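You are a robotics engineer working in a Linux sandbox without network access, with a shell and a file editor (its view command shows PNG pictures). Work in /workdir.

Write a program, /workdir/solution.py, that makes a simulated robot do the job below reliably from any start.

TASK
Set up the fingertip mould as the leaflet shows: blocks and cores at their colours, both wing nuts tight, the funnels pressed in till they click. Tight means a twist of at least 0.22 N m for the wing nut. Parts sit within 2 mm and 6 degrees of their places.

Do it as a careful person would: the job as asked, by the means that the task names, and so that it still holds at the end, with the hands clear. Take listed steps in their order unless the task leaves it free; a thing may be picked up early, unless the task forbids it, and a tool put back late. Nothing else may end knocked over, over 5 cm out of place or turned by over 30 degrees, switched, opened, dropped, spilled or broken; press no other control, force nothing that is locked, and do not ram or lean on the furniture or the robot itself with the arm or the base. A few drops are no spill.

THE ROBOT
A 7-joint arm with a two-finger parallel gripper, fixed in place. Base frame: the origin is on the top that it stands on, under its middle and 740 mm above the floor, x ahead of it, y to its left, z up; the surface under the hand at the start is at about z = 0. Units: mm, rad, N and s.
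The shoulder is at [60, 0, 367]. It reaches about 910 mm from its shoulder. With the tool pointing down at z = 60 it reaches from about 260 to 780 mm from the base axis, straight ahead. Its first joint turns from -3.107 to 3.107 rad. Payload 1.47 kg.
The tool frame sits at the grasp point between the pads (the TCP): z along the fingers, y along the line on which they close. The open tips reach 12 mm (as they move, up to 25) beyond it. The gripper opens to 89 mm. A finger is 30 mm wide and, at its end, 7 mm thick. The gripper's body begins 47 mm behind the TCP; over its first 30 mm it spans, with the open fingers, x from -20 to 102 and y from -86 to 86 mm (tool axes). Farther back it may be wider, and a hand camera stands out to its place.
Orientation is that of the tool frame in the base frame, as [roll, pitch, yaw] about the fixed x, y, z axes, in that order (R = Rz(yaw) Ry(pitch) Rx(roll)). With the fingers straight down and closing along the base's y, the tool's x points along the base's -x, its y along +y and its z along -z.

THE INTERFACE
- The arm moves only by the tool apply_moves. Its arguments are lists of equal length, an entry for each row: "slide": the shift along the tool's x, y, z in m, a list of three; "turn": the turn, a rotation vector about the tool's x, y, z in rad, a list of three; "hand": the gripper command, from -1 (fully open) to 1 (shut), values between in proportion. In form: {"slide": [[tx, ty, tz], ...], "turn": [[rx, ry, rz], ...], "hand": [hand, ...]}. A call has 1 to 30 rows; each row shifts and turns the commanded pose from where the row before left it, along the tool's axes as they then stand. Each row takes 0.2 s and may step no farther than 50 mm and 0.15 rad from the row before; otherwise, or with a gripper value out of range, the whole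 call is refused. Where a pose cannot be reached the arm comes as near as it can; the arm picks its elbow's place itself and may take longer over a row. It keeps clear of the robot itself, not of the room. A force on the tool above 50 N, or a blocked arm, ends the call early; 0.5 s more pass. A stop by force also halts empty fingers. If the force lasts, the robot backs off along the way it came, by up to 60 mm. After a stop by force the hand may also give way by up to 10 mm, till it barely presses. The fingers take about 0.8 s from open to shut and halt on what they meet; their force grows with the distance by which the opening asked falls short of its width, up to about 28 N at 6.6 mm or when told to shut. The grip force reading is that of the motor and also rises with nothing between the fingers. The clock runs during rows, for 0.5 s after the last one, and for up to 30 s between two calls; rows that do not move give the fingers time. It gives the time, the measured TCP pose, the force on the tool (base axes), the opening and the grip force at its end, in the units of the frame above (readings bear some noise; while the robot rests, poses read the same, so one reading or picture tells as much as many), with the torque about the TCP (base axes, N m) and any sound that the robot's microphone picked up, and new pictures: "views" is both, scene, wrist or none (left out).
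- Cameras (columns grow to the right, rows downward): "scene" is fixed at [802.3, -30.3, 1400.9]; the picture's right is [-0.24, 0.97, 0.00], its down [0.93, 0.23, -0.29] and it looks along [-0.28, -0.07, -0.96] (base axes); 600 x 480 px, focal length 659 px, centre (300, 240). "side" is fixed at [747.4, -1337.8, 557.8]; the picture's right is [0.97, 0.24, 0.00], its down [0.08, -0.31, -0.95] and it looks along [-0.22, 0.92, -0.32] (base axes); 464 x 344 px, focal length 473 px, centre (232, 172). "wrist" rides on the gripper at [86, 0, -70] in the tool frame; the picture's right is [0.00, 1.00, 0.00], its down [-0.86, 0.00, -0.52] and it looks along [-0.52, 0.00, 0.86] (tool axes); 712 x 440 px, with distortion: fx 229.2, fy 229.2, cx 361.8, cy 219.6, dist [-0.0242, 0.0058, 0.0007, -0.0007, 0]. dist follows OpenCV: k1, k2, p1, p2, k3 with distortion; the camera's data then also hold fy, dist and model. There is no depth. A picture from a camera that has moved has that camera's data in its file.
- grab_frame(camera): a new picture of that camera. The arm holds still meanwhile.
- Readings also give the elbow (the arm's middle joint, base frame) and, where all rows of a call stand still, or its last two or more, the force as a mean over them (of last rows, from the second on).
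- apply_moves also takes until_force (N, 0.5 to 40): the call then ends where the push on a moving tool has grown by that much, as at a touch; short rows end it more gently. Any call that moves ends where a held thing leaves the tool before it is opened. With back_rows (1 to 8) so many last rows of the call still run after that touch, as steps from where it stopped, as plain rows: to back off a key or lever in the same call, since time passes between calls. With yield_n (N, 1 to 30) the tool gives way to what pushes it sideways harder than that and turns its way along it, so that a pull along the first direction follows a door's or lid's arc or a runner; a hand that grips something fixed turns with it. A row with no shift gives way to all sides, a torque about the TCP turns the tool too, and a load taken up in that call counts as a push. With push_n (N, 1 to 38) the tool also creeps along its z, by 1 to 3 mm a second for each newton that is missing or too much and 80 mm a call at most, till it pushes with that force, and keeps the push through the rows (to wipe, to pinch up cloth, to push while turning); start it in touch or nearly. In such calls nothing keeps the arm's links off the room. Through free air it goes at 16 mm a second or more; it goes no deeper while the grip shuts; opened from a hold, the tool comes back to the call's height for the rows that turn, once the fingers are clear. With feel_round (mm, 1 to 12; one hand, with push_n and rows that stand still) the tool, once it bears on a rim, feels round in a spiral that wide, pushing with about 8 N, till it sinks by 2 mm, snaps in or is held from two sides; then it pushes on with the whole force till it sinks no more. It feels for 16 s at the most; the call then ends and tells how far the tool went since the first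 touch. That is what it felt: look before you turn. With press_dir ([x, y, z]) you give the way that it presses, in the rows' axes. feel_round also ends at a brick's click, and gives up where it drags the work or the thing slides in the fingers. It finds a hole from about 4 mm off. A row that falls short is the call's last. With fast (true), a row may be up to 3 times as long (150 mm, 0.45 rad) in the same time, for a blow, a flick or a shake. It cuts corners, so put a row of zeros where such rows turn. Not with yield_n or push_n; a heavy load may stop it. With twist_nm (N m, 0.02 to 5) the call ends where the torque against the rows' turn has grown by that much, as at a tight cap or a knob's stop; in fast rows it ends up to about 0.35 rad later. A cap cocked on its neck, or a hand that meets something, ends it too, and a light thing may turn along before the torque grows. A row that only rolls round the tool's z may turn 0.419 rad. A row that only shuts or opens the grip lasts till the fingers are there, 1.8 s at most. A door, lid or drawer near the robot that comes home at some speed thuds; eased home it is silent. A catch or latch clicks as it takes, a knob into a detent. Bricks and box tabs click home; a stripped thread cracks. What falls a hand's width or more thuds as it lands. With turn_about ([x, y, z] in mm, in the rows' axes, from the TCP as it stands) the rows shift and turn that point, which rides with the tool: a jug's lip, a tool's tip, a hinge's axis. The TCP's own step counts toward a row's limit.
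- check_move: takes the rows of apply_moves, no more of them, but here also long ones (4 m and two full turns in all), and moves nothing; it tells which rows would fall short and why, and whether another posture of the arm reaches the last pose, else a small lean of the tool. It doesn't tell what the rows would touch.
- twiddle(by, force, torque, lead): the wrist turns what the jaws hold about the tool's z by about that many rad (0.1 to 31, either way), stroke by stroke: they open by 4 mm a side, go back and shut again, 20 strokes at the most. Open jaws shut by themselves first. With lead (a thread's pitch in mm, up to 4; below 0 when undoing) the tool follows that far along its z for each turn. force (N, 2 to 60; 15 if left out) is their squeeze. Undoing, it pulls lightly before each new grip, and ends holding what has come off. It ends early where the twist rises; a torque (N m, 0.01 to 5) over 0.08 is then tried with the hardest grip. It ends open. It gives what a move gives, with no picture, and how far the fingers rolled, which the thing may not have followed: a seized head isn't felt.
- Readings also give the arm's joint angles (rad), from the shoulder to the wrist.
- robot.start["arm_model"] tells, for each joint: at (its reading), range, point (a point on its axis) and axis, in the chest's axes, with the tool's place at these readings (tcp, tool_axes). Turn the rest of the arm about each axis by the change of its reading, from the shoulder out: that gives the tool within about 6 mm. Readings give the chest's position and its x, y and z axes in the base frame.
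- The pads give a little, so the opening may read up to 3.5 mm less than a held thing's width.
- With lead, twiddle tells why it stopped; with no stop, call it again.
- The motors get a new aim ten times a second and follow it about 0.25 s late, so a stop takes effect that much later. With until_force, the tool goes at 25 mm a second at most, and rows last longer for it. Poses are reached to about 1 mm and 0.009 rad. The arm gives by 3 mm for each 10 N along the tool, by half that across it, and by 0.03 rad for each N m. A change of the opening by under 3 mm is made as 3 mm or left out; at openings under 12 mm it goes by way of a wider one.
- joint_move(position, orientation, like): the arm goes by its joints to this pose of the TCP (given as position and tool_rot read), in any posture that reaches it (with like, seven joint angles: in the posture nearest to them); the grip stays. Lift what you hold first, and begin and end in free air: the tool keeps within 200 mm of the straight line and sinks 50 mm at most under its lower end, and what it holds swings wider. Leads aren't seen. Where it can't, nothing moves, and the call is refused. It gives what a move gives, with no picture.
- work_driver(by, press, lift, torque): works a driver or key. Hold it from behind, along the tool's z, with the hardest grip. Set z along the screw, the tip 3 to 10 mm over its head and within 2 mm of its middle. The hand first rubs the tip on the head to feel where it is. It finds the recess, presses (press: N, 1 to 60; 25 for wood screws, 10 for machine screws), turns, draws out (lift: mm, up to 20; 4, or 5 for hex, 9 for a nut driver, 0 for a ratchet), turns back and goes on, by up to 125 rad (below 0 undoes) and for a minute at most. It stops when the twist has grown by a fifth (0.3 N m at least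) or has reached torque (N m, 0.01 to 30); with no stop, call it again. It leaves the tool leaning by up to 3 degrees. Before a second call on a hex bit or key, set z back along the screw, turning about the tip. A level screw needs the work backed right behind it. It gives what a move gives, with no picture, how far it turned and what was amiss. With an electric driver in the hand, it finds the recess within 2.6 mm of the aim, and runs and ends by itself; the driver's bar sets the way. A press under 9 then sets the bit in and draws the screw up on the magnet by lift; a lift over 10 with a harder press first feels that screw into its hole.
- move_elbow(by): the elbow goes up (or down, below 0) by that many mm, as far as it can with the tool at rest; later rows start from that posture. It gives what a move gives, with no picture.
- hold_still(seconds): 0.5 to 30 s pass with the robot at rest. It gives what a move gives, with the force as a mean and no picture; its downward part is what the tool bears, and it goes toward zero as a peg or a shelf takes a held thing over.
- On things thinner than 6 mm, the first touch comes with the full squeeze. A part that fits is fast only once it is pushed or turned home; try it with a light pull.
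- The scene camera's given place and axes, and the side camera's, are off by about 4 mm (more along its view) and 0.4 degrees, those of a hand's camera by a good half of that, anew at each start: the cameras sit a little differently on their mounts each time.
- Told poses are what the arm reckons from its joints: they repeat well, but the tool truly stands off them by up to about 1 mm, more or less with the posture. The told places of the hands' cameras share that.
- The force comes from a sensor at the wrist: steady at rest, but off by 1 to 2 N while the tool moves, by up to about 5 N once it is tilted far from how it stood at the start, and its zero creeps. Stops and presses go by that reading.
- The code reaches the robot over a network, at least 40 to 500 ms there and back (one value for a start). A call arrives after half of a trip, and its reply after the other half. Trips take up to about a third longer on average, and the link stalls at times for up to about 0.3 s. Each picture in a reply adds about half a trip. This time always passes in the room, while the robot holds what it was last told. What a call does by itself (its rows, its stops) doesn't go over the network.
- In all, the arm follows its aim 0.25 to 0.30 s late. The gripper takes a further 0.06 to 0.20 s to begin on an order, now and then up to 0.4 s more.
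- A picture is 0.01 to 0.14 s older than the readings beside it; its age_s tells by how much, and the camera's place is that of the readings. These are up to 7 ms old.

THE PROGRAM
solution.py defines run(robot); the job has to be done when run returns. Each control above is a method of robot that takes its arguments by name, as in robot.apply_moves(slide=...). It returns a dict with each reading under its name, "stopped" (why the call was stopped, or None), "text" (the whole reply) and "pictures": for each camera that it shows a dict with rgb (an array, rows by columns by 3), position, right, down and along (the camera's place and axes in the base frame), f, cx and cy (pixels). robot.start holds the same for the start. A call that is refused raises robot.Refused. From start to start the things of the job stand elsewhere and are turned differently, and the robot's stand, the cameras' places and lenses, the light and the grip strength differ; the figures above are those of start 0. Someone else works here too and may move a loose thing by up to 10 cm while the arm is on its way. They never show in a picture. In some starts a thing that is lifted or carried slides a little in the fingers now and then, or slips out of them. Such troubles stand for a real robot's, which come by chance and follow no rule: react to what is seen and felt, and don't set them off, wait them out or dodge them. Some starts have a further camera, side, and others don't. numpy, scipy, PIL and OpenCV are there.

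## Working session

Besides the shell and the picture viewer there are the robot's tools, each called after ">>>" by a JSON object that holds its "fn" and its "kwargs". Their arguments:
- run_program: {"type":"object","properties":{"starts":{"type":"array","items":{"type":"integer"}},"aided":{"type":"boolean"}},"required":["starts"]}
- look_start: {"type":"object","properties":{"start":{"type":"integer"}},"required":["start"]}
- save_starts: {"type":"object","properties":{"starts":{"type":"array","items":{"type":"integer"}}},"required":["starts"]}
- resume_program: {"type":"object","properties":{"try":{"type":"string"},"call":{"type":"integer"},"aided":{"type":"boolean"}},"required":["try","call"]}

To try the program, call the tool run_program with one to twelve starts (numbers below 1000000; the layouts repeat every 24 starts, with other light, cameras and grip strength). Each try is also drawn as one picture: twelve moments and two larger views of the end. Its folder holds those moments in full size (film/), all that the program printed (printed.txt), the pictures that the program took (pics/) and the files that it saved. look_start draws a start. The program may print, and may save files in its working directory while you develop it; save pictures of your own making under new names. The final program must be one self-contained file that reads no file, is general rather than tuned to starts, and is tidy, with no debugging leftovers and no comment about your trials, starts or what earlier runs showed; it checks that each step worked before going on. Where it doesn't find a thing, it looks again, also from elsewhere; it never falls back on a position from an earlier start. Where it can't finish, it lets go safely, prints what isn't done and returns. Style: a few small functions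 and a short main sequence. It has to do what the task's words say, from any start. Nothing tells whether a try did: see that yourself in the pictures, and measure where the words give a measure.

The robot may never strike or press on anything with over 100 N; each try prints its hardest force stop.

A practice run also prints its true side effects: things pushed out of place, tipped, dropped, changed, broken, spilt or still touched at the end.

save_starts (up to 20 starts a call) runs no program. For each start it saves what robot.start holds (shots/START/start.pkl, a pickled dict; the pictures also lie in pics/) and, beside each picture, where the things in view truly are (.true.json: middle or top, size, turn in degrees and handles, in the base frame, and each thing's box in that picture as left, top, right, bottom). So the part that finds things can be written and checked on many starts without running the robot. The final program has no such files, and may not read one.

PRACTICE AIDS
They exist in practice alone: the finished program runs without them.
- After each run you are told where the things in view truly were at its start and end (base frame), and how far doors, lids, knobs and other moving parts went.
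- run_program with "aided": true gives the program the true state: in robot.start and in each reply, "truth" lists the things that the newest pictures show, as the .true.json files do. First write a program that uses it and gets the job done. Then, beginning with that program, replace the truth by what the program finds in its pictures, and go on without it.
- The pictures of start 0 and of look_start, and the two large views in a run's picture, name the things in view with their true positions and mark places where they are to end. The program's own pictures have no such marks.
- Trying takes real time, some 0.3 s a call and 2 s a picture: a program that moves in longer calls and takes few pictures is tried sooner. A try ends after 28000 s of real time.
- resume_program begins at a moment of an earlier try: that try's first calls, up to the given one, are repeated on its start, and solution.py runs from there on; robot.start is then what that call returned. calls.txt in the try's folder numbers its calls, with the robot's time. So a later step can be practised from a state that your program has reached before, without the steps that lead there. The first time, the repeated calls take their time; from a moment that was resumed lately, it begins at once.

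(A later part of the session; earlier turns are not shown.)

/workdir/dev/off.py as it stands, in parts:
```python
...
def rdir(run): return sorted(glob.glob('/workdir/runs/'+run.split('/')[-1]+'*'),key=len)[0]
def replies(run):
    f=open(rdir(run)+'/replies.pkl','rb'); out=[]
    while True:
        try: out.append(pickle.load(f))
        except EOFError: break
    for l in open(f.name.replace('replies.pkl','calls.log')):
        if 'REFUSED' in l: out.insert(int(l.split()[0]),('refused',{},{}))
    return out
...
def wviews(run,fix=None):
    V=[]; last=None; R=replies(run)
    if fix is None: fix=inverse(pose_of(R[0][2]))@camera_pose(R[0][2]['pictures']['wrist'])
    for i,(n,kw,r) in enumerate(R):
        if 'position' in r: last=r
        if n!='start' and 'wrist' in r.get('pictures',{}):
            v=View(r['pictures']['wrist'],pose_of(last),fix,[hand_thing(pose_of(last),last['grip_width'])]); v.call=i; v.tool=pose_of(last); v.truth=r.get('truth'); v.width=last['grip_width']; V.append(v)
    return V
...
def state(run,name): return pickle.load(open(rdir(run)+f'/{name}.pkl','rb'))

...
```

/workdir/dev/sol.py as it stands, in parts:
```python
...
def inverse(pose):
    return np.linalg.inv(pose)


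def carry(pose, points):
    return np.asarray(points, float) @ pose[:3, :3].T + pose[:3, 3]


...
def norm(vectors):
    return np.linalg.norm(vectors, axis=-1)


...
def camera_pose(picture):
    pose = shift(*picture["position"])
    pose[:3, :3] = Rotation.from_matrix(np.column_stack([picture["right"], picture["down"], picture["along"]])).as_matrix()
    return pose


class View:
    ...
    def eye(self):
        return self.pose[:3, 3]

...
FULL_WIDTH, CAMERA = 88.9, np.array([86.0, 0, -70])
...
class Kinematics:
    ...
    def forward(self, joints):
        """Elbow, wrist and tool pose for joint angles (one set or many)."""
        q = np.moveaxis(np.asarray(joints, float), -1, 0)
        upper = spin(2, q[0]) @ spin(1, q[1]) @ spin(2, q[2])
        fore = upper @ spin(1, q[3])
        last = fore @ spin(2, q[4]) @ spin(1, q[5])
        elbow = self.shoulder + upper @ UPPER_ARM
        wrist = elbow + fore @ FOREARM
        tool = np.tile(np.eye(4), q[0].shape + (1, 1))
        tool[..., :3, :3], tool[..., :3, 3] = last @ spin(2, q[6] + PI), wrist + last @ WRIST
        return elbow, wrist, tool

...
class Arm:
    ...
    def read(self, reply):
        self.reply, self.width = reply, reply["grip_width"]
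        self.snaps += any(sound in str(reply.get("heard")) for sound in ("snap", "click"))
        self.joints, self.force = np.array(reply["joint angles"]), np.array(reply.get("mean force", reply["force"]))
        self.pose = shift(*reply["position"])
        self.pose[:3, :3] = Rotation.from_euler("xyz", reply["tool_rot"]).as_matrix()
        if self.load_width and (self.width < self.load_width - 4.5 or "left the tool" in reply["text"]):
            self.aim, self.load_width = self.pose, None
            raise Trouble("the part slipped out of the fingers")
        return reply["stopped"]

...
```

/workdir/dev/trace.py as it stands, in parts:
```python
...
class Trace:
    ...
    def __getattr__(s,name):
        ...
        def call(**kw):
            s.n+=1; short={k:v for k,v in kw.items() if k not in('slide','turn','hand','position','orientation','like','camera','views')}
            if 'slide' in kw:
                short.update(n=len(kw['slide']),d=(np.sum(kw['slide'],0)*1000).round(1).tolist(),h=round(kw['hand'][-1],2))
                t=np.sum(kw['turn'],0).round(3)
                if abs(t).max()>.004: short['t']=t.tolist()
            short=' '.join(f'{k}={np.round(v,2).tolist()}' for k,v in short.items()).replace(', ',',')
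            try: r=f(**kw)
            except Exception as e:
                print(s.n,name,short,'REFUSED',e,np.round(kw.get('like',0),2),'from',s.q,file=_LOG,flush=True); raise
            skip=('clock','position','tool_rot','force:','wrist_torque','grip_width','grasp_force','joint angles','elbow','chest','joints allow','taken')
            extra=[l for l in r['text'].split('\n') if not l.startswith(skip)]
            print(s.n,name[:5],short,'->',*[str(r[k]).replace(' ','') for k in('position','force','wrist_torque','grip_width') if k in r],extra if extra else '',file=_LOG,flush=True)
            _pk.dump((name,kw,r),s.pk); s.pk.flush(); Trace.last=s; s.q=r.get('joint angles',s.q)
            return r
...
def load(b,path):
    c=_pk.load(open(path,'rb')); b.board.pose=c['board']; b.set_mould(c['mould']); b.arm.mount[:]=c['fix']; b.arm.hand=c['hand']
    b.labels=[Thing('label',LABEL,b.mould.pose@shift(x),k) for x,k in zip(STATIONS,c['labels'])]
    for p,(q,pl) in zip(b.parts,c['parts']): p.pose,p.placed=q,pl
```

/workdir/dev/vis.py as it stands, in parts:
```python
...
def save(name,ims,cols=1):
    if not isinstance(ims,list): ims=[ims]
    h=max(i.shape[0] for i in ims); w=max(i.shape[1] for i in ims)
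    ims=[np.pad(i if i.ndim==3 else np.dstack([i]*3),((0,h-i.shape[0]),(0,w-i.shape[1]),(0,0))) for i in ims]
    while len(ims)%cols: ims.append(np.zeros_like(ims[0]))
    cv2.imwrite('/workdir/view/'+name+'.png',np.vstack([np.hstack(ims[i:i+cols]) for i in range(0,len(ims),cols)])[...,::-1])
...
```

>>> {"fn": "run_program", "kwargs": {"starts": [100,101,102,103,104,105]}}

```text
start 100: the program ran to its end; ended at 4051 s after 1431 calls; force stops 0; side effects: ft nut2 on the floor; picture: runs/051_start100/film.png
truly, at the start (base frame, mm): cavity block middle [745.0, -227.0, 18.0], turned 16.0 degrees; finger core middle [565.0, -166.0, 21.0], turned 50.0 degrees; cavity block middle [806.0, -287.0, 18.0], turned 141.0 degrees; finger core middle [762.0, -365.0, 21.0], turned -34.0 degrees; cavity block middle [637.0, -207.0, 18.0], turned -130.0 degrees; finger core middle [601.0, -390.0, 21.0], turned 44.0 degrees; core plate middle [534.0, -428.0, 16.0], turned 135.0 degrees; keeper bar middle [251.0, -145.0, 17.0], turned 135.0 degrees; wing nut middle [427.0, -46.0, 9.0], turned -26.0 degrees; wing nut middle [376.0, 110.0, 9.0], turned -83.0 degrees; pouring funnel middle [357.0, -85.0, 11.0], turned -23.0 degrees; pouring funnel middle [143.0, -154.0, 11.0], turned -57.0 degrees; pouring funnel middle [310.0, 64.0, 11.0], turned -160.0 degrees; leaflet middle [267.0, -380.0, 133.0], turned 133.0 degrees
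truly, at the end (base frame, mm): cavity block middle [517.0, -247.0, 26.0], turned -45.0 degrees; finger core middle [521.0, -242.0, 43.0], turned -44.0 degrees; cavity block middle [474.0, -205.0, 26.0], turned -45.0 degrees; finger core middle [479.0, -200.0, 43.0], turned 135.0 degrees; cavity block middle [432.0, -162.0, 26.0], turned 135.0 degrees; finger core middle [436.0, -158.0, 43.0], turned 135.0 degrees; core plate middle [473.0, -205.0, 48.0], turned 135.0 degrees; keeper bar middle [478.0, -200.0, 69.0], turned 135.0 degrees; wing nut middle [555.0, -276.0, 92.0], turned 15.0 degrees; wing nut middle [772.0, 1051.0, -733.0], turned -159.0 degrees; pouring funnel middle [357.0, -85.0, 11.0], turned -23.0 degrees; pouring funnel middle [143.0, -154.0, 11.0], turned -57.0 degrees; pouring funnel middle [310.0, 64.0, 11.0], turned -160.0 degrees
wing nut: the part slipped out of the fingers
wing nut: the part slipped out of the fingers
wing nut: the part slipped out of the fingers
wing nut: the part slipped out of the fingers
wing nut: there is no free way for the arm
wing nut: it could not be made out
Stopped: the wing nut was not found. Not done: fit nuts, fit funnels

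start 101: the program ran to its end; ended at 1242 s after 620 calls; force stops 0; side effects: none; picture: runs/051_start101/film.png
truly, at the start (base frame, mm): cavity block middle [221.0, -56.0, 18.0], turned -91.0 degrees; finger core middle [202.0, -144.0, 21.0], turned -41.0 degrees; cavity block middle [230.0, 15.0, 18.0], turned -101.0 degrees; finger core middle [321.0, 125.0, 21.0], turned -133.0 degrees; cavity block middle [123.0, -190.0, 18.0], turned 32.0 degrees; finger core middle [330.0, -35.0, 25.0], turned -90.0 degrees; core plate middle [425.0, -120.0, 16.0], turned -90.0 degrees; keeper bar middle [425.0, -520.0, 17.0], turned -90.0 degrees; wing nut middle [160.0, -394.0, 9.0], turned -138.0 degrees; wing nut middle [257.0, -548.0, 9.0], turned 167.0 degrees; pouring funnel middle [280.0, -495.0, 11.0], turned 174.0 degrees; pouring funnel middle [282.0, -625.0, 11.0], turned -113.0 degrees; pouring funnel middle [183.0, -756.0, 11.0], turned -144.0 degrees; leaflet middle [578.0, -291.0, 133.0], turned -92.0 degrees
truly, at the end (base frame, mm): cavity block middle [311.0, -260.0, 26.0], turned -90.0 degrees; finger core middle [304.0, -260.0, 43.0], turned -88.0 degrees; cavity block middle [310.0, -320.0, 26.0], turned 91.0 degrees; finger core middle [304.0, -320.0, 43.0], turned 90.0 degrees; cavity block middle [310.0, -380.0, 26.0], turned -90.0 degrees; finger core middle [304.0, -380.0, 43.0], turned 91.0 degrees; core plate middle [311.0, -320.0, 48.0], turned -90.0 degrees; keeper bar middle [303.0, -320.0, 69.0], turned 90.0 degrees; wing nut middle [303.0, -212.0, 85.0], turned 157.0 degrees; wing nut middle [303.0, -428.0, 85.0], turned 173.0 degrees; pouring funnel middle [325.0, -320.0, 74.0], turned 93.0 degrees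; pouring funnel middle [325.0, -260.0, 74.0], turned -87.0 degrees; pouring funnel middle [325.0, -380.0, 74.0], turned -85.0 degrees; leaflet middle [578.0, -291.0, 133.0], turned -92.0 degrees
The mould is set up.

start 102: the program ran to its end; ended at 1325 s after 647 calls; force stops 0; side effects: none; picture: runs/051_start102/film.png
truly, at the start (base frame, mm): cavity block middle [218.0, -257.0, 18.0], turned 107.0 degrees; finger core middle [318.0, -237.0, 21.0], turned -174.0 degrees; cavity block middle [177.0, 45.0, 18.0], turned -15.0 degrees; finger core middle [272.0, 102.0, 21.0], turned -100.0 degrees; cavity block middle [263.0, -113.0, 18.0], turned 4.0 degrees; finger core middle [282.0, 6.0, 21.0], turned 112.0 degrees; core plate middle [421.0, 39.0, 16.0], turned -45.0 degrees; keeper bar middle [704.0, -244.0, 17.0], turned -45.0 degrees; wing nut middle [348.0, -395.0, 9.0], turned 130.0 degrees; wing nut middle [529.0, -485.0, 9.0], turned -103.0 degrees; pouring funnel middle [622.0, -293.0, 11.0], turned -72.0 degrees; pouring funnel middle [586.0, -454.0, 11.0], turned 107.0 degrees; pouring funnel middle [671.0, -518.0, 11.0], turned -16.0 degrees; leaflet middle [694.0, -6.0, 133.0], turned -45.0 degrees
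truly, at the end (base frame, mm): cavity block middle [438.0, -141.0, 26.0], turned -45.0 degrees; finger core middle [433.0, -146.0, 43.0], turned -44.0 degrees; cavity block middle [481.0, -184.0, 26.0], turned 135.0 degrees; finger core middle [476.0, -188.0, 43.0], turned 135.0 degrees; cavity block middle [523.0, -226.0, 26.0], turned 135.0 degrees; finger core middle [518.0, -231.0, 43.0], turned -45.0 degrees; core plate middle [481.0, -184.0, 48.0], turned -45.0 degrees; keeper bar middle [476.0, -188.0, 69.0], turned -45.0 degrees; wing nut middle [552.0, -265.0, 85.0], turned 123.0 degrees; wing nut middle [400.0, -112.0, 85.0], turned 168.0 degrees; pouring funnel middle [448.0, -131.0, 74.0], turned 146.0 degrees; pouring funnel middle [491.0, -174.0, 74.0], turned -105.0 degrees; pouring funnel middle [533.0, -216.0, 74.0], turned -49.0 degrees; leaflet middle [694.0, -6.0, 133.0], turned -45.0 degrees
red block: the fingers missed it
The mould is set up.

start 103: the program ran to its end; ended at 1208 s after 651 calls; force stops 0; side effects: none; picture: runs/051_start103/film.png
truly, at the start (base frame, mm): cavity block middle [220.0, -87.0, 18.0], turned -134.0 degrees; finger core middle [350.0, -112.0, 21.0], turned -62.0 degrees; cavity block middle [178.0, 5.0, 18.0], turned -74.0 degrees; finger core middle [489.0, 45.0, 21.0], turned -33.0 degrees; cavity block middle [201.0, -164.0, 18.0], turned 170.0 degrees; finger core middle [308.0, -59.0, 21.0], turned -107.0 degrees; core plate middle [425.0, -170.0, 16.0], turned -90.0 degrees; keeper bar middle [425.0, -570.0, 17.0], turned -90.0 degrees; wing nut middle [221.0, -550.0, 9.0], turned 142.0 degrees; wing nut middle [101.0, -702.0, 9.0], turned 143.0 degrees; pouring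 funnel middle [206.0, -492.0, 11.0], turned -1.0 degrees; pouring funnel middle [372.0, -635.0, 11.0], turned 20.0 degrees; pouring funnel middle [194.0, -774.0, 11.0], turned -177.0 degrees
truly, at the end (base frame, mm): cavity block middle [310.0, -310.0, 26.0], turned 90.0 degrees; finger core middle [304.0, -310.0, 43.0], turned -90.0 degrees; cavity block middle [310.0, -370.0, 26.0], turned -90.0 degrees; finger core middle [303.0, -370.0, 43.0], turned -89.0 degrees; cavity block middle [310.0, -430.0, 26.0], turned -90.0 degrees; finger core middle [304.0, -430.0, 43.0], turned 91.0 degrees; core plate middle [311.0, -370.0, 48.0], turned -90.0 degrees; keeper bar middle [304.0, -370.0, 69.0], turned 90.0 degrees; wing nut middle [303.0, -262.0, 85.0], turned 125.0 degrees; wing nut middle [303.0, -478.0, 85.0], turned 78.0 degrees; pouring funnel middle [324.0, -430.0, 74.0], turned -93.0 degrees; pouring funnel middle [325.0, -310.0, 74.0], turned -130.0 degrees; pouring funnel middle [325.0, -370.0, 74.0], turned -131.0 degrees; leaflet middle [580.0, -394.0, 133.0], turned -89.0 degrees
yellow block: the part slipped out of the fingers
The mould is set up.

start 104: the program ran to its end; ended at 1374 s after 740 calls; force stops 0; side effects: none; picture: runs/051_start104/film.png
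truly, at the start (base frame, mm): cavity block middle [235.0, 360.0, 18.0], turned -86.0 degrees; finger core middle [206.0, 143.0, 21.0], turned 106.0 degrees; cavity block middle [179.0, 443.0, 18.0], turned -60.0 degrees; finger core middle [369.0, 462.0, 21.0], turned 20.0 degrees; cavity block middle [52.0, 251.0, 18.0], turned 20.0 degrees; finger core middle [217.0, 260.0, 21.0], turned 71.0 degrees; core plate middle [425.0, 280.0, 16.0], turned -90.0 degrees; keeper bar middle [425.0, -120.0, 17.0], turned -90.0 degrees; wing nut middle [181.0, -40.0, 9.0], turned 114.0 degrees; wing nut middle [166.0, -159.0, 9.0], turned 56.0 degrees; pouring funnel middle [290.0, -159.0, 11.0], turned 178.0 degrees; pouring funnel middle [387.0, -217.0, 11.0], turned -21.0 degrees; pouring funnel middle [436.0, -329.0, 11.0], turned -150.0 degrees; leaflet middle [581.0, 70.0, 133.0], turned -91.0 degrees
truly, at the end (base frame, mm): cavity block middle [309.0, 140.0, 26.0], turned -90.0 degrees; finger core middle [303.0, 141.0, 43.0], turned 91.0 degrees; cavity block middle [310.0, 80.0, 26.0], turned 90.0 degrees; finger core middle [303.0, 80.0, 43.0], turned -90.0 degrees; cavity block middle [310.0, 20.0, 26.0], turned -90.0 degrees; finger core middle [303.0, 21.0, 43.0], turned 89.0 degrees; core plate middle [310.0, 81.0, 48.0], turned -90.0 degrees; keeper bar middle [303.0, 80.0, 69.0], turned -90.0 degrees; wing nut middle [303.0, 188.0, 85.0], turned -57.0 degrees; wing nut middle [303.0, -28.0, 85.0], turned -103.0 degrees; pouring funnel middle [324.0, 21.0, 74.0], turned -51.0 degrees; pouring funnel middle [324.0, 141.0, 74.0], turned 29.0 degrees; pouring funnel middle [324.0, 81.0, 74.0], turned -27.0 degrees; leaflet middle [584.0, 70.0, 133.0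], turned -91.0 degrees
red block: the part slipped out of the fingers
red block: the part slipped out of the fingers
keeper bar: the part slipped out of the fingers
The mould is set up.

start 105: the program ran to its end; ended at 1127 s after 599 calls; force stops 0; side effects: none; picture: runs/051_start105/film.png
truly, at the start (base frame, mm): cavity block middle [191.0, 327.0, 18.0], turned -118.0 degrees; finger core middle [288.0, 269.0, 21.0], turned -107.0 degrees; cavity block middle [266.0, 388.0, 18.0], turned -95.0 degrees; finger core middle [386.0, 439.0, 21.0], turned -110.0 degrees; cavity block middle [171.0, 159.0, 18.0], turned -52.0 degrees; finger core middle [355.0, 352.0, 21.0], turned 105.0 degrees; core plate middle [425.0, 280.0, 16.0], turned -90.0 degrees; keeper bar middle [425.0, -120.0, 17.0], turned -90.0 degrees; wing nut middle [216.0, -133.0, 9.0], turned -46.0 degrees; wing nut middle [277.0, -342.0, 9.0], turned -11.0 degrees; pouring funnel middle [314.0, -73.0, 11.0], turned 90.0 degrees; pouring funnel middle [396.0, -193.0, 11.0], turned -8.0 degrees; pouring funnel middle [296.0, -285.0, 12.0], turned -80.0 degrees; leaflet middle [575.0, 110.0, 133.0], turned -93.0 degrees
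truly, at the end (base frame, mm): cavity block middle [310.0, 140.0, 26.0], turned 90.0 degrees; finger core middle [303.0, 140.0, 43.0], turned -90.0 degrees; cavity block middle [310.0, 80.0, 26.0], turned 90.0 degrees; finger core middle [303.0, 81.0, 43.0], turned -90.0 degrees; cavity block middle [310.0, 20.0, 26.0], turned -90.0 degrees; finger core middle [303.0, 20.0, 43.0], turned 90.0 degrees; core plate middle [310.0, 80.0, 48.0], turned -90.0 degrees; keeper bar middle [303.0, 80.0, 69.0], turned 90.0 degrees; wing nut middle [303.0, 188.0, 85.0], turned 6.0 degrees; wing nut middle [303.0, -28.0, 85.0], turned -98.0 degrees; pouring funnel middle [324.0, 20.0, 74.0], turned -156.0 degrees; pouring funnel middle [324.0, 80.0, 74.0], turned -88.0 degrees; pouring funnel middle [324.0, 140.0, 74.0], turned -28.0 degrees; leaflet middle [575.0, 110.0, 133.0], turned -93.0 degrees
The mould is set up.
```

```bash
cd /workdir/dev; ls ../runs/051_start100; ls ../runs/051_start100/pics | wc -l; ls ../runs/051_start100/pics | sed -n '1,6p'; sed -n 300,304p ../runs/051_start100/calls.txt; cat ../runs/051_start100/pics/$(ls ../runs/051_start100/pics | grep json | sed -n 30p)
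```

```text
calls.txt
film
film.png
pics
printed.txt
solution.py
1124
000_scene.json
000_scene.png
000_side.json
000_side.png
000_wrist.json
000_wrist.png
300 647.9 s apply_moves
301 649.8 s apply_moves
302 652.7 s joint_move
303 653.7 s apply_moves
304 657.4 s joint_move
{"position": [712.8, -490.9, 269.2], "right": [-0.5038, -0.8639, 0.0011], "down": [-0.8536, 0.4977, -0.1537], "along": [0.1323, -0.0783, -0.9881], "f": 229.2, "cx": 361.8, "cy": 219.6, "fy": 229.2, "dist": [-0.0242, 0.0058, 0.0007, -0.0007, 0], "model": "radial", "age_s": 0.052}
```

View /workdir/runs/051_start100/film.png

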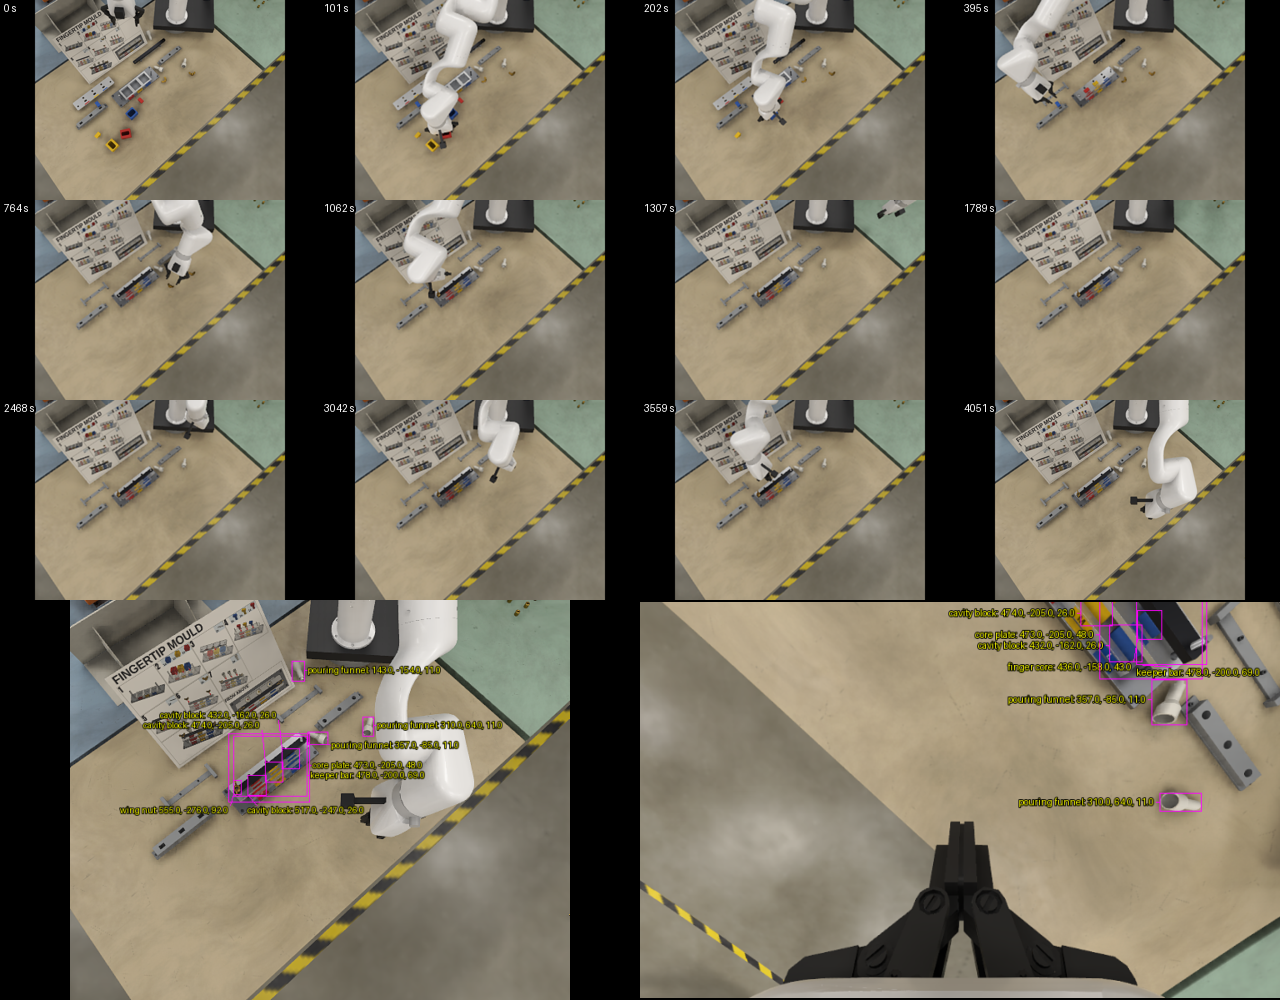

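```bash
cd /workdir/dev; cat > t18.py <<'E'
"plain run: list wrist pictures (index, tool position, lean) / contact sheet: t18.py RUN a b [sheet]"
from off import *
import json,os
d=rdir(sys.argv[1])+'/pics/'; fs=sorted(glob.glob(d+'*_wrist.json'),key=lambda f:int(os.path.basename(f).split('_')[0]))
a,b=int(sys.argv[2]),int(sys.argv[3]); ims=[]
M=np.eye(4); M[:3,:3]=np.column_stack([[0,1,0],[-.857,0,-.515],[-.515,0,.857]]); M[:3,3]=CAMERA
for f in fs:
    k=int(os.path.basename(f).split('_')[0])
    if a<=k<=b:
        t=camera_pose(json.load(open(f)))@inverse(M); lean=np.degrees(np.arccos(np.clip(-t[2,2],-1,1)))
        im=cv2.imread(f[:-4]+'png')[:,:,::-1][40:340,212:512].copy(); im=cv2.resize(im,(210,210),interpolation=cv2.INTER_AREA)
        cv2.putText(im,f'{k} {t[0,3]:.0f},{t[1,3]:.0f},{t[2,3]:.0f} L{lean:.0f}',(2,12),0,.42,(0,0,255),1); ims.append(im)
print(len(fs),len(ims)); vis.save('a',ims[:42],7)
E
ls ../runs/051_start100/pics | grep wrist.png | sort -n | sed -n '90p;110p;130p;150p'; python3 t18.py 051_start100 88 129
```

```text
357_wrist.png
435_wrist.png
511_wrist.png
554_wrist.png
559 11
```

View /workdir/view/a.png

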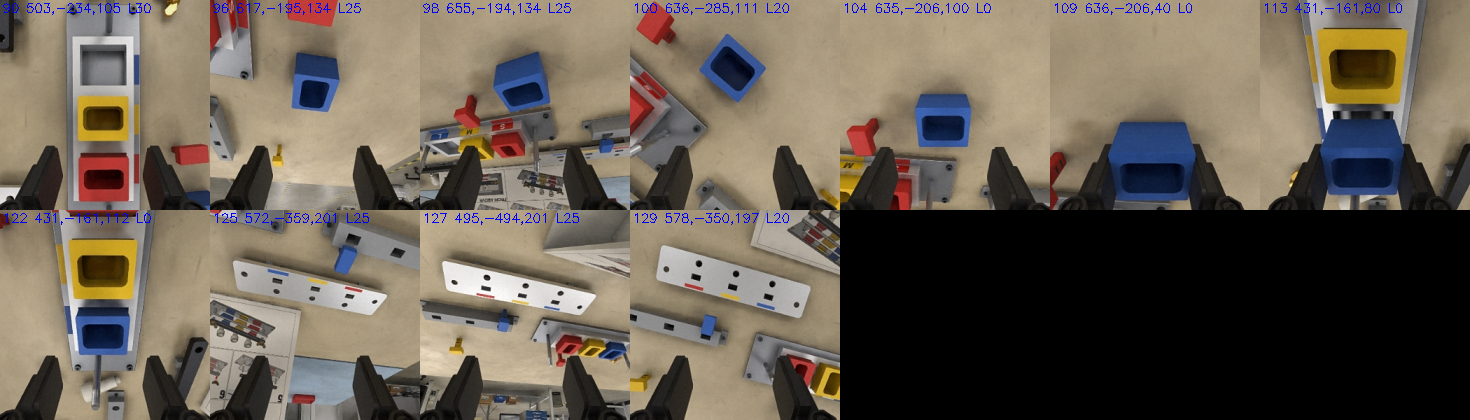

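```bash
cd /workdir/dev; python3 t18.py 051_start100 290 450; cp ../view/a.png ../view/b.png;  python3 t18.py 051_start100 451 560
```

```text
559 41
559 41
```

View /workdir/view/b.png

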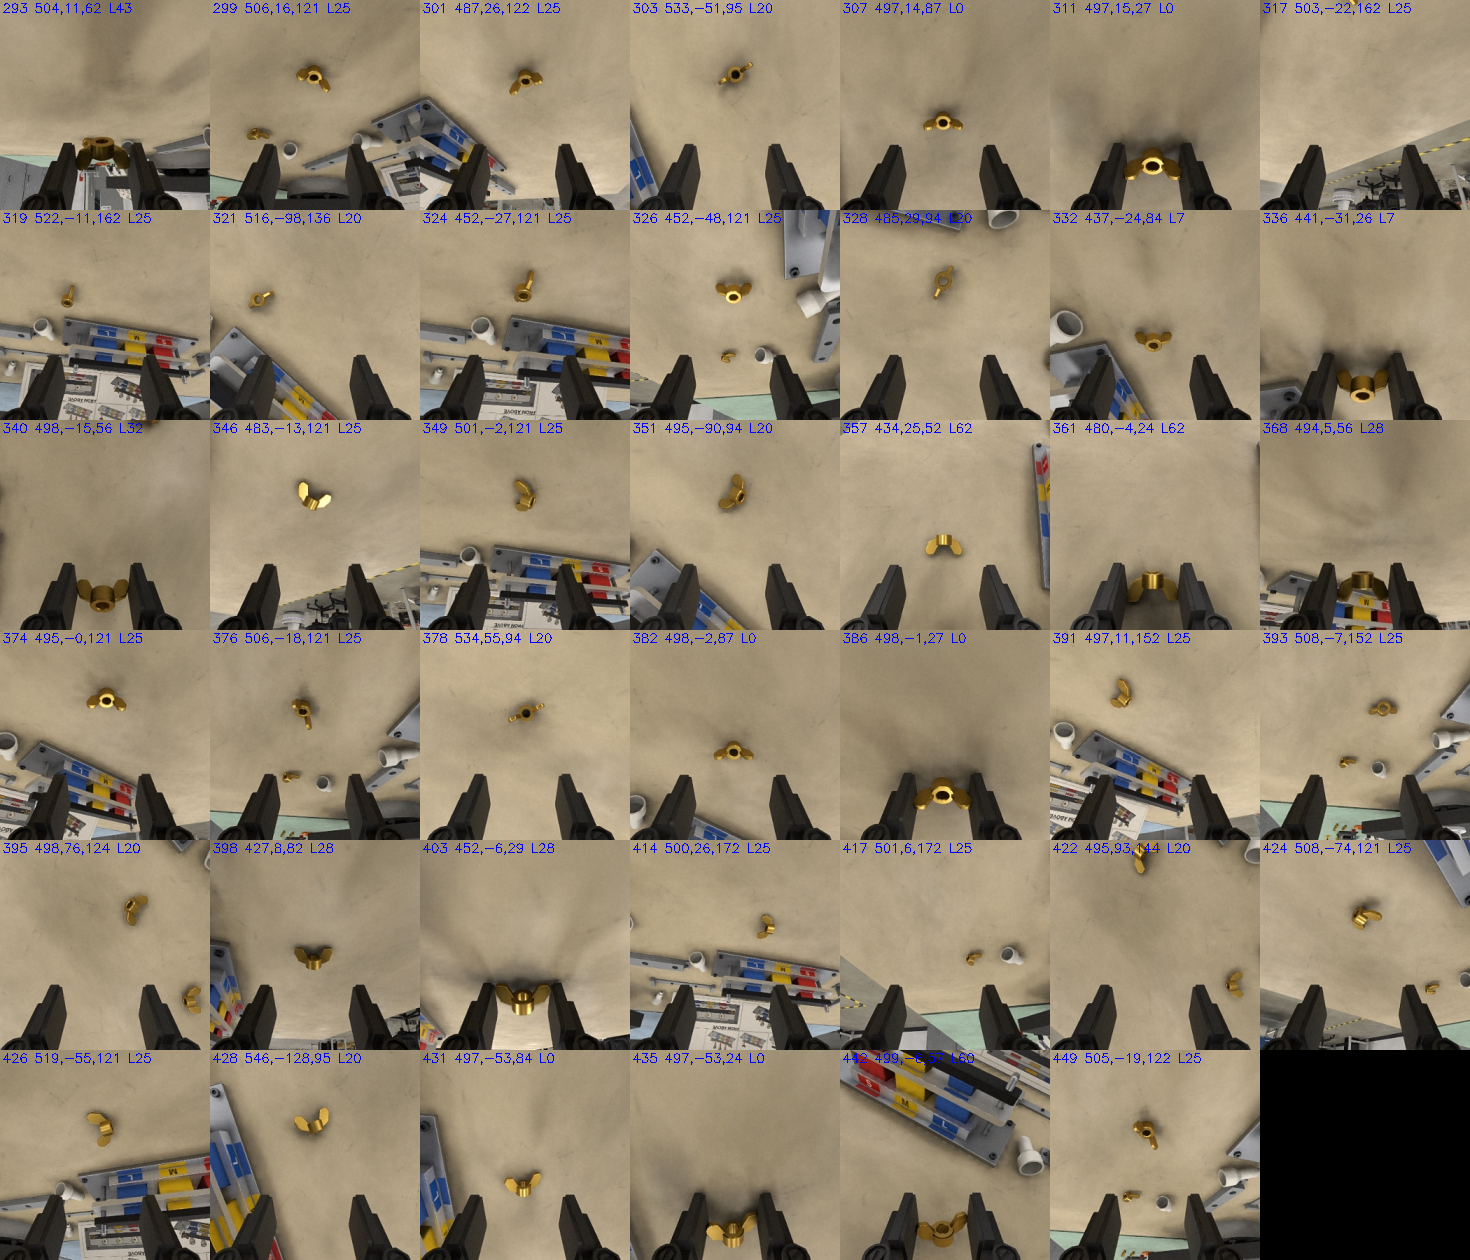

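View /workdir/view/a.png

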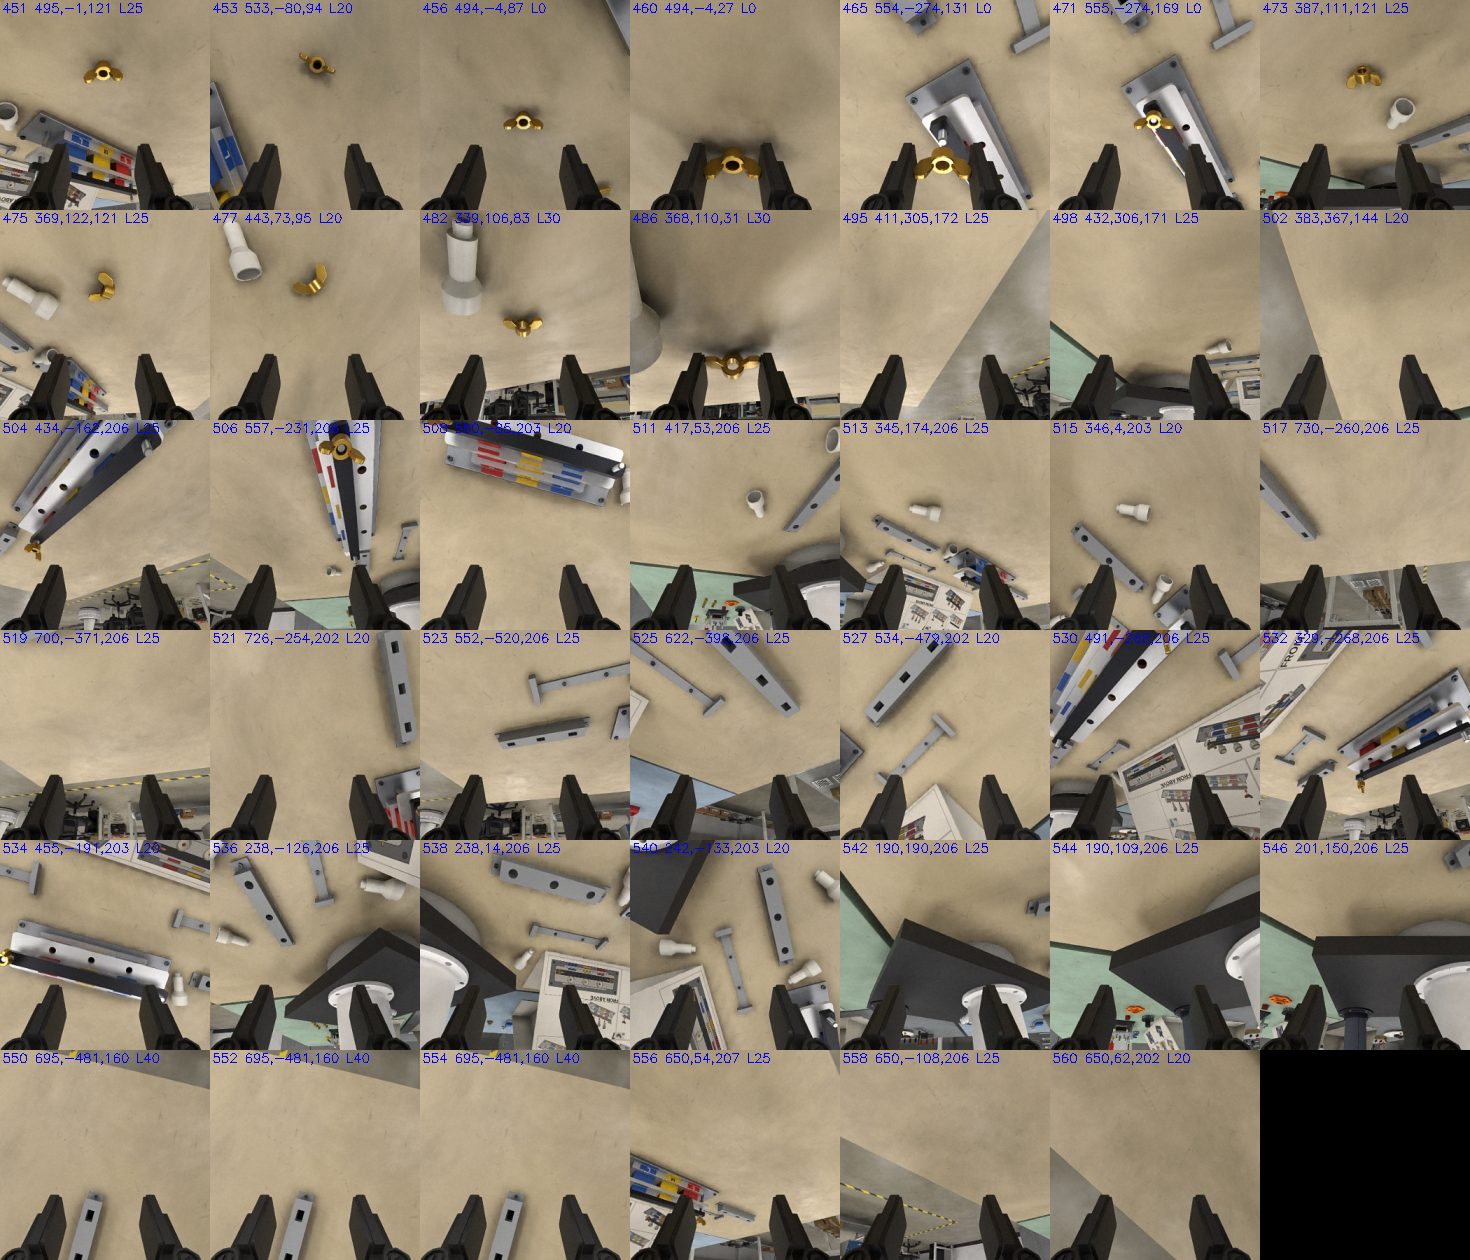

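```bash
cd /workdir/dev; cat > t19.py <<'E'
"carry statistics of traced runs"
from off import *
rows=[]
for run in sys.argv[1:]:
    R=replies(run); m=inverse(state(run,'s2')['mould']); K=Kinematics(R[0][2]); i=0; last=R[0][2]; cur=None
    for i,(n,kw,r) in enumerate(R):
        if 'position' not in r: continue
        held=n=='joint_move' and 5<last['grip_width']<60 and last['grasp_force']>8
        if held:
            q0,q1=np.array(last['joint angles']),np.array(kw['like']); P=K.forward(np.linspace(q0,q1,9))[2][:,:3,3]
            if cur is None: cur=dict(run=run[-7:],i=i,P=[],q0=q0,v=[],w=last['grip_width'])
            cur['P'].append(P); cur['q1']=q1; cur['v'].append((norm(np.diff(P,axis=0)).sum(),r['clock']-last['clock'])); cur['slip']='left the tool' in r['text']
        elif cur:
            P=carry(m,np.vstack(cur['P'])); a,b=P[0,:2],P[-1,:2]; t=np.clip((P[:,:2]-a)@(b-a)/((b-a)@(b-a)+1e-9),0,1)
            rows.append((cur['run'],cur['i'],round(cur['w']),len(cur['v']),round(P[:,2].max()),round(norm(P[:,:2]-a-t[:,None]*(b-a)).max()),round(P[:,1].min()),round(norm(cur['q1']-cur['q0']),1),round(max(d for d,_ in cur['v'])),cur['slip'],[(round(d),round(float(t),1)) for d,t in cur['v']])); cur=None
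        last=r
A=np.array([r[3:9] for r in rows],float); print(len(rows),'hops top stray ymin dq longest'); print(np.percentile(A,[5,25,50,75,90,97,100],axis=0).round(1))
for r in rows:
    if r[9] or r[5]>150: print(*r)
E
python3 t19.py 044_start28 044_start39 044_start41 044_start42 044_start43 044_start45 044_start46 044_start47 | cut -c1-200; for r in 044_start* 047_start* 048_start*; do :; done; cd ../runs; grep -h -B1 "slipped" 044_*/calls.log 047_*/calls.log 048_*/calls.log | grep -v "TROUBLE\|^--" | cut -c1-110
```

```text
124 hops top stray ymin dq longest
[[   1.   100.     2.2 -231.     0.9  103. ]
 [   2.   132.     9.  -167.2    1.5  174. ]
 [   3.   170.    19.5  -89.5    2.7  234. ]
 [   4.   179.5   44.5   -8.     3.5  295.8]
 [   4.   220.7   91.9   -1.8    4.6  398.3]
 [   5.   344.3  253.9    6.9    5.7  462.9]
 [   7.   551.   484.    24.     5.9  553. ]]
start28 239 40 3 238 233 -316 3.2 423 False [(188, 2.5), (423, 2.7), (331, 2.0)]
start39 106 50 6 222 484 -471 5.9 365 False [(169, 5.5), (162, 2.1), (287, 2.9), (365, 2.2), (336, 2.1), (224, 1.8)]
start41 36 50 3 304 242 -86 3.6 487 False [(131, 2.8), (487, 3.0), (356, 2.7)]
start41 121 50 2 137 6 -96 5.3 171 True [(48, 1.6), (171, 2.4)]
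start41 653 27 1 74 36 -175 3.1 316 True [(316, 3.4)]
start42 165 30 1 171 63 -15 2.7 451 True [(451, 2.1)]
start43 485 27 4 461 302 -93 3.4 498 False [(299, 2.5), (243, 2.1), (498, 1.8), (209, 1.6)]
start45 148 30 1 170 1 -44 0.2 77 True [(77, 2.0)]
start45 309 39 2 132 79 -208 2.7 553 True [(28, 1.5), (553, 2.8)]
start47 37 50 3 365 252 -78 3.0 380 False [(380, 3.8), (345, 2.0), (274, 2.1)]
start47 66 50 3 335 264 -52 3.9 413 False [(231, 4.7), (413, 2.8), (402, 2.9)]
start47 490 26 3 432 194 -69 1.7 412 False [(412, 2.6), (407, 2.2), (168, 1.9)]
start47 681 27 5 551 258 -194 4.0 522 False [(215, 3.5), (236, 2.2), (149, 2.2), (522, 2.5), (513, 1.4)]
122 joint  -> [421.4,-90.0,134.2] [-0.2,0.3,0.5] [-0.04,-0.06,0.01] 4.8 ['heard: thud', 'stopped: the held thi
653 joint  -> [479.4,-266.3,53.6] [0.0,0.5,-0.7] [-0.05,-0.01,0.02] 0.0 ['stopped: the held thing left the too
165 joint  -> [661.7,-319.8,132.2] [2.8,2.7,1.9] [-0.23,0.27,-0.03] 0.0 ['stopped: the held thing left the too
498 apply until_force=20 n=5 d=[15.4,11.5,-40.7] h=1.0 -> [404.7,105.2,82.0] [-0.5,0.5,-0.6] [-0.05,-0.09,-0.0
148 joint  -> [633.5,-162.4,170.8] [-0.5,-0.3,-0.8] [0.03,-0.06,-0.01] 0.0 ['heard: thud', 'stopped: the held 
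310 joint  -> [552.4,34.3,121.4] [0.2,-6.2,0.5] [0.55,0.05,-0.04] 0.0 ['stopped: the held thing left the tool;
656 joint  -> [402.8,-209.9,75.5] [-1.0,-0.4,-0.8] [0.03,-0.18,0.1] 0.0 ['stopped: the held thing left the too
89 joint  -> [314.4,136.4,217.5] [0.9,0.5,1.4] [-0.22,0.11,0.03] 15.1 ['heard: thud, thud', 'stopped: the held
622 joint  -> [299.6,227.3,132.7] [-1.4,0.2,-0.5] [0.01,-0.18,0.0] 0.0 ['stopped: the held thing left the tool
33 apply until_force=20 n=5 d=[0.0,0.0,-45.0] h=1.0 -> [541.7,375.3,84.9] [0.2,0.4,-0.3] [-0.06,0.03,-0.01] 26
66 joint  -> [529.7,319.8,170.6] [1.0,-1.1,-0.9] [0.09,0.14,-0.01] 8.0 ['heard: thud', 'stopped: the held thin
259 apply until_force=20 n=5 d=[0.0,0.0,-45.0] h=1.0 -> [599.2,244.4,91.6] [-0.1,0.6,-0.2] [-0.1,0.01,0.0] 0.0
406 joint  -> [458.6,42.1,142.5] [1.2,0.0,-1.0] [-0.03,0.15,-0.07] 0.0 ['stopped: the held thing left the tool
218 apply until_force=20 n=3 d=[14.6,12.3,-6.0] h=1.0 -> [186.0,169.4,70.7] [-1.1,-0.9,-1.1] [0.12,-0.08,-0.01
535 joint  -> [425.3,-130.4,140.0] [-0.6,0.6,-0.2] [-0.08,-0.07,-0.02] 0.0 ['stopped: the held thing left the 
685 joint  -> [153.9,-327.4,79.1] [0.0,2.6,1.2] [-0.39,0.05,-0.22] 10.1 ['stopped: the held thing left the too
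```

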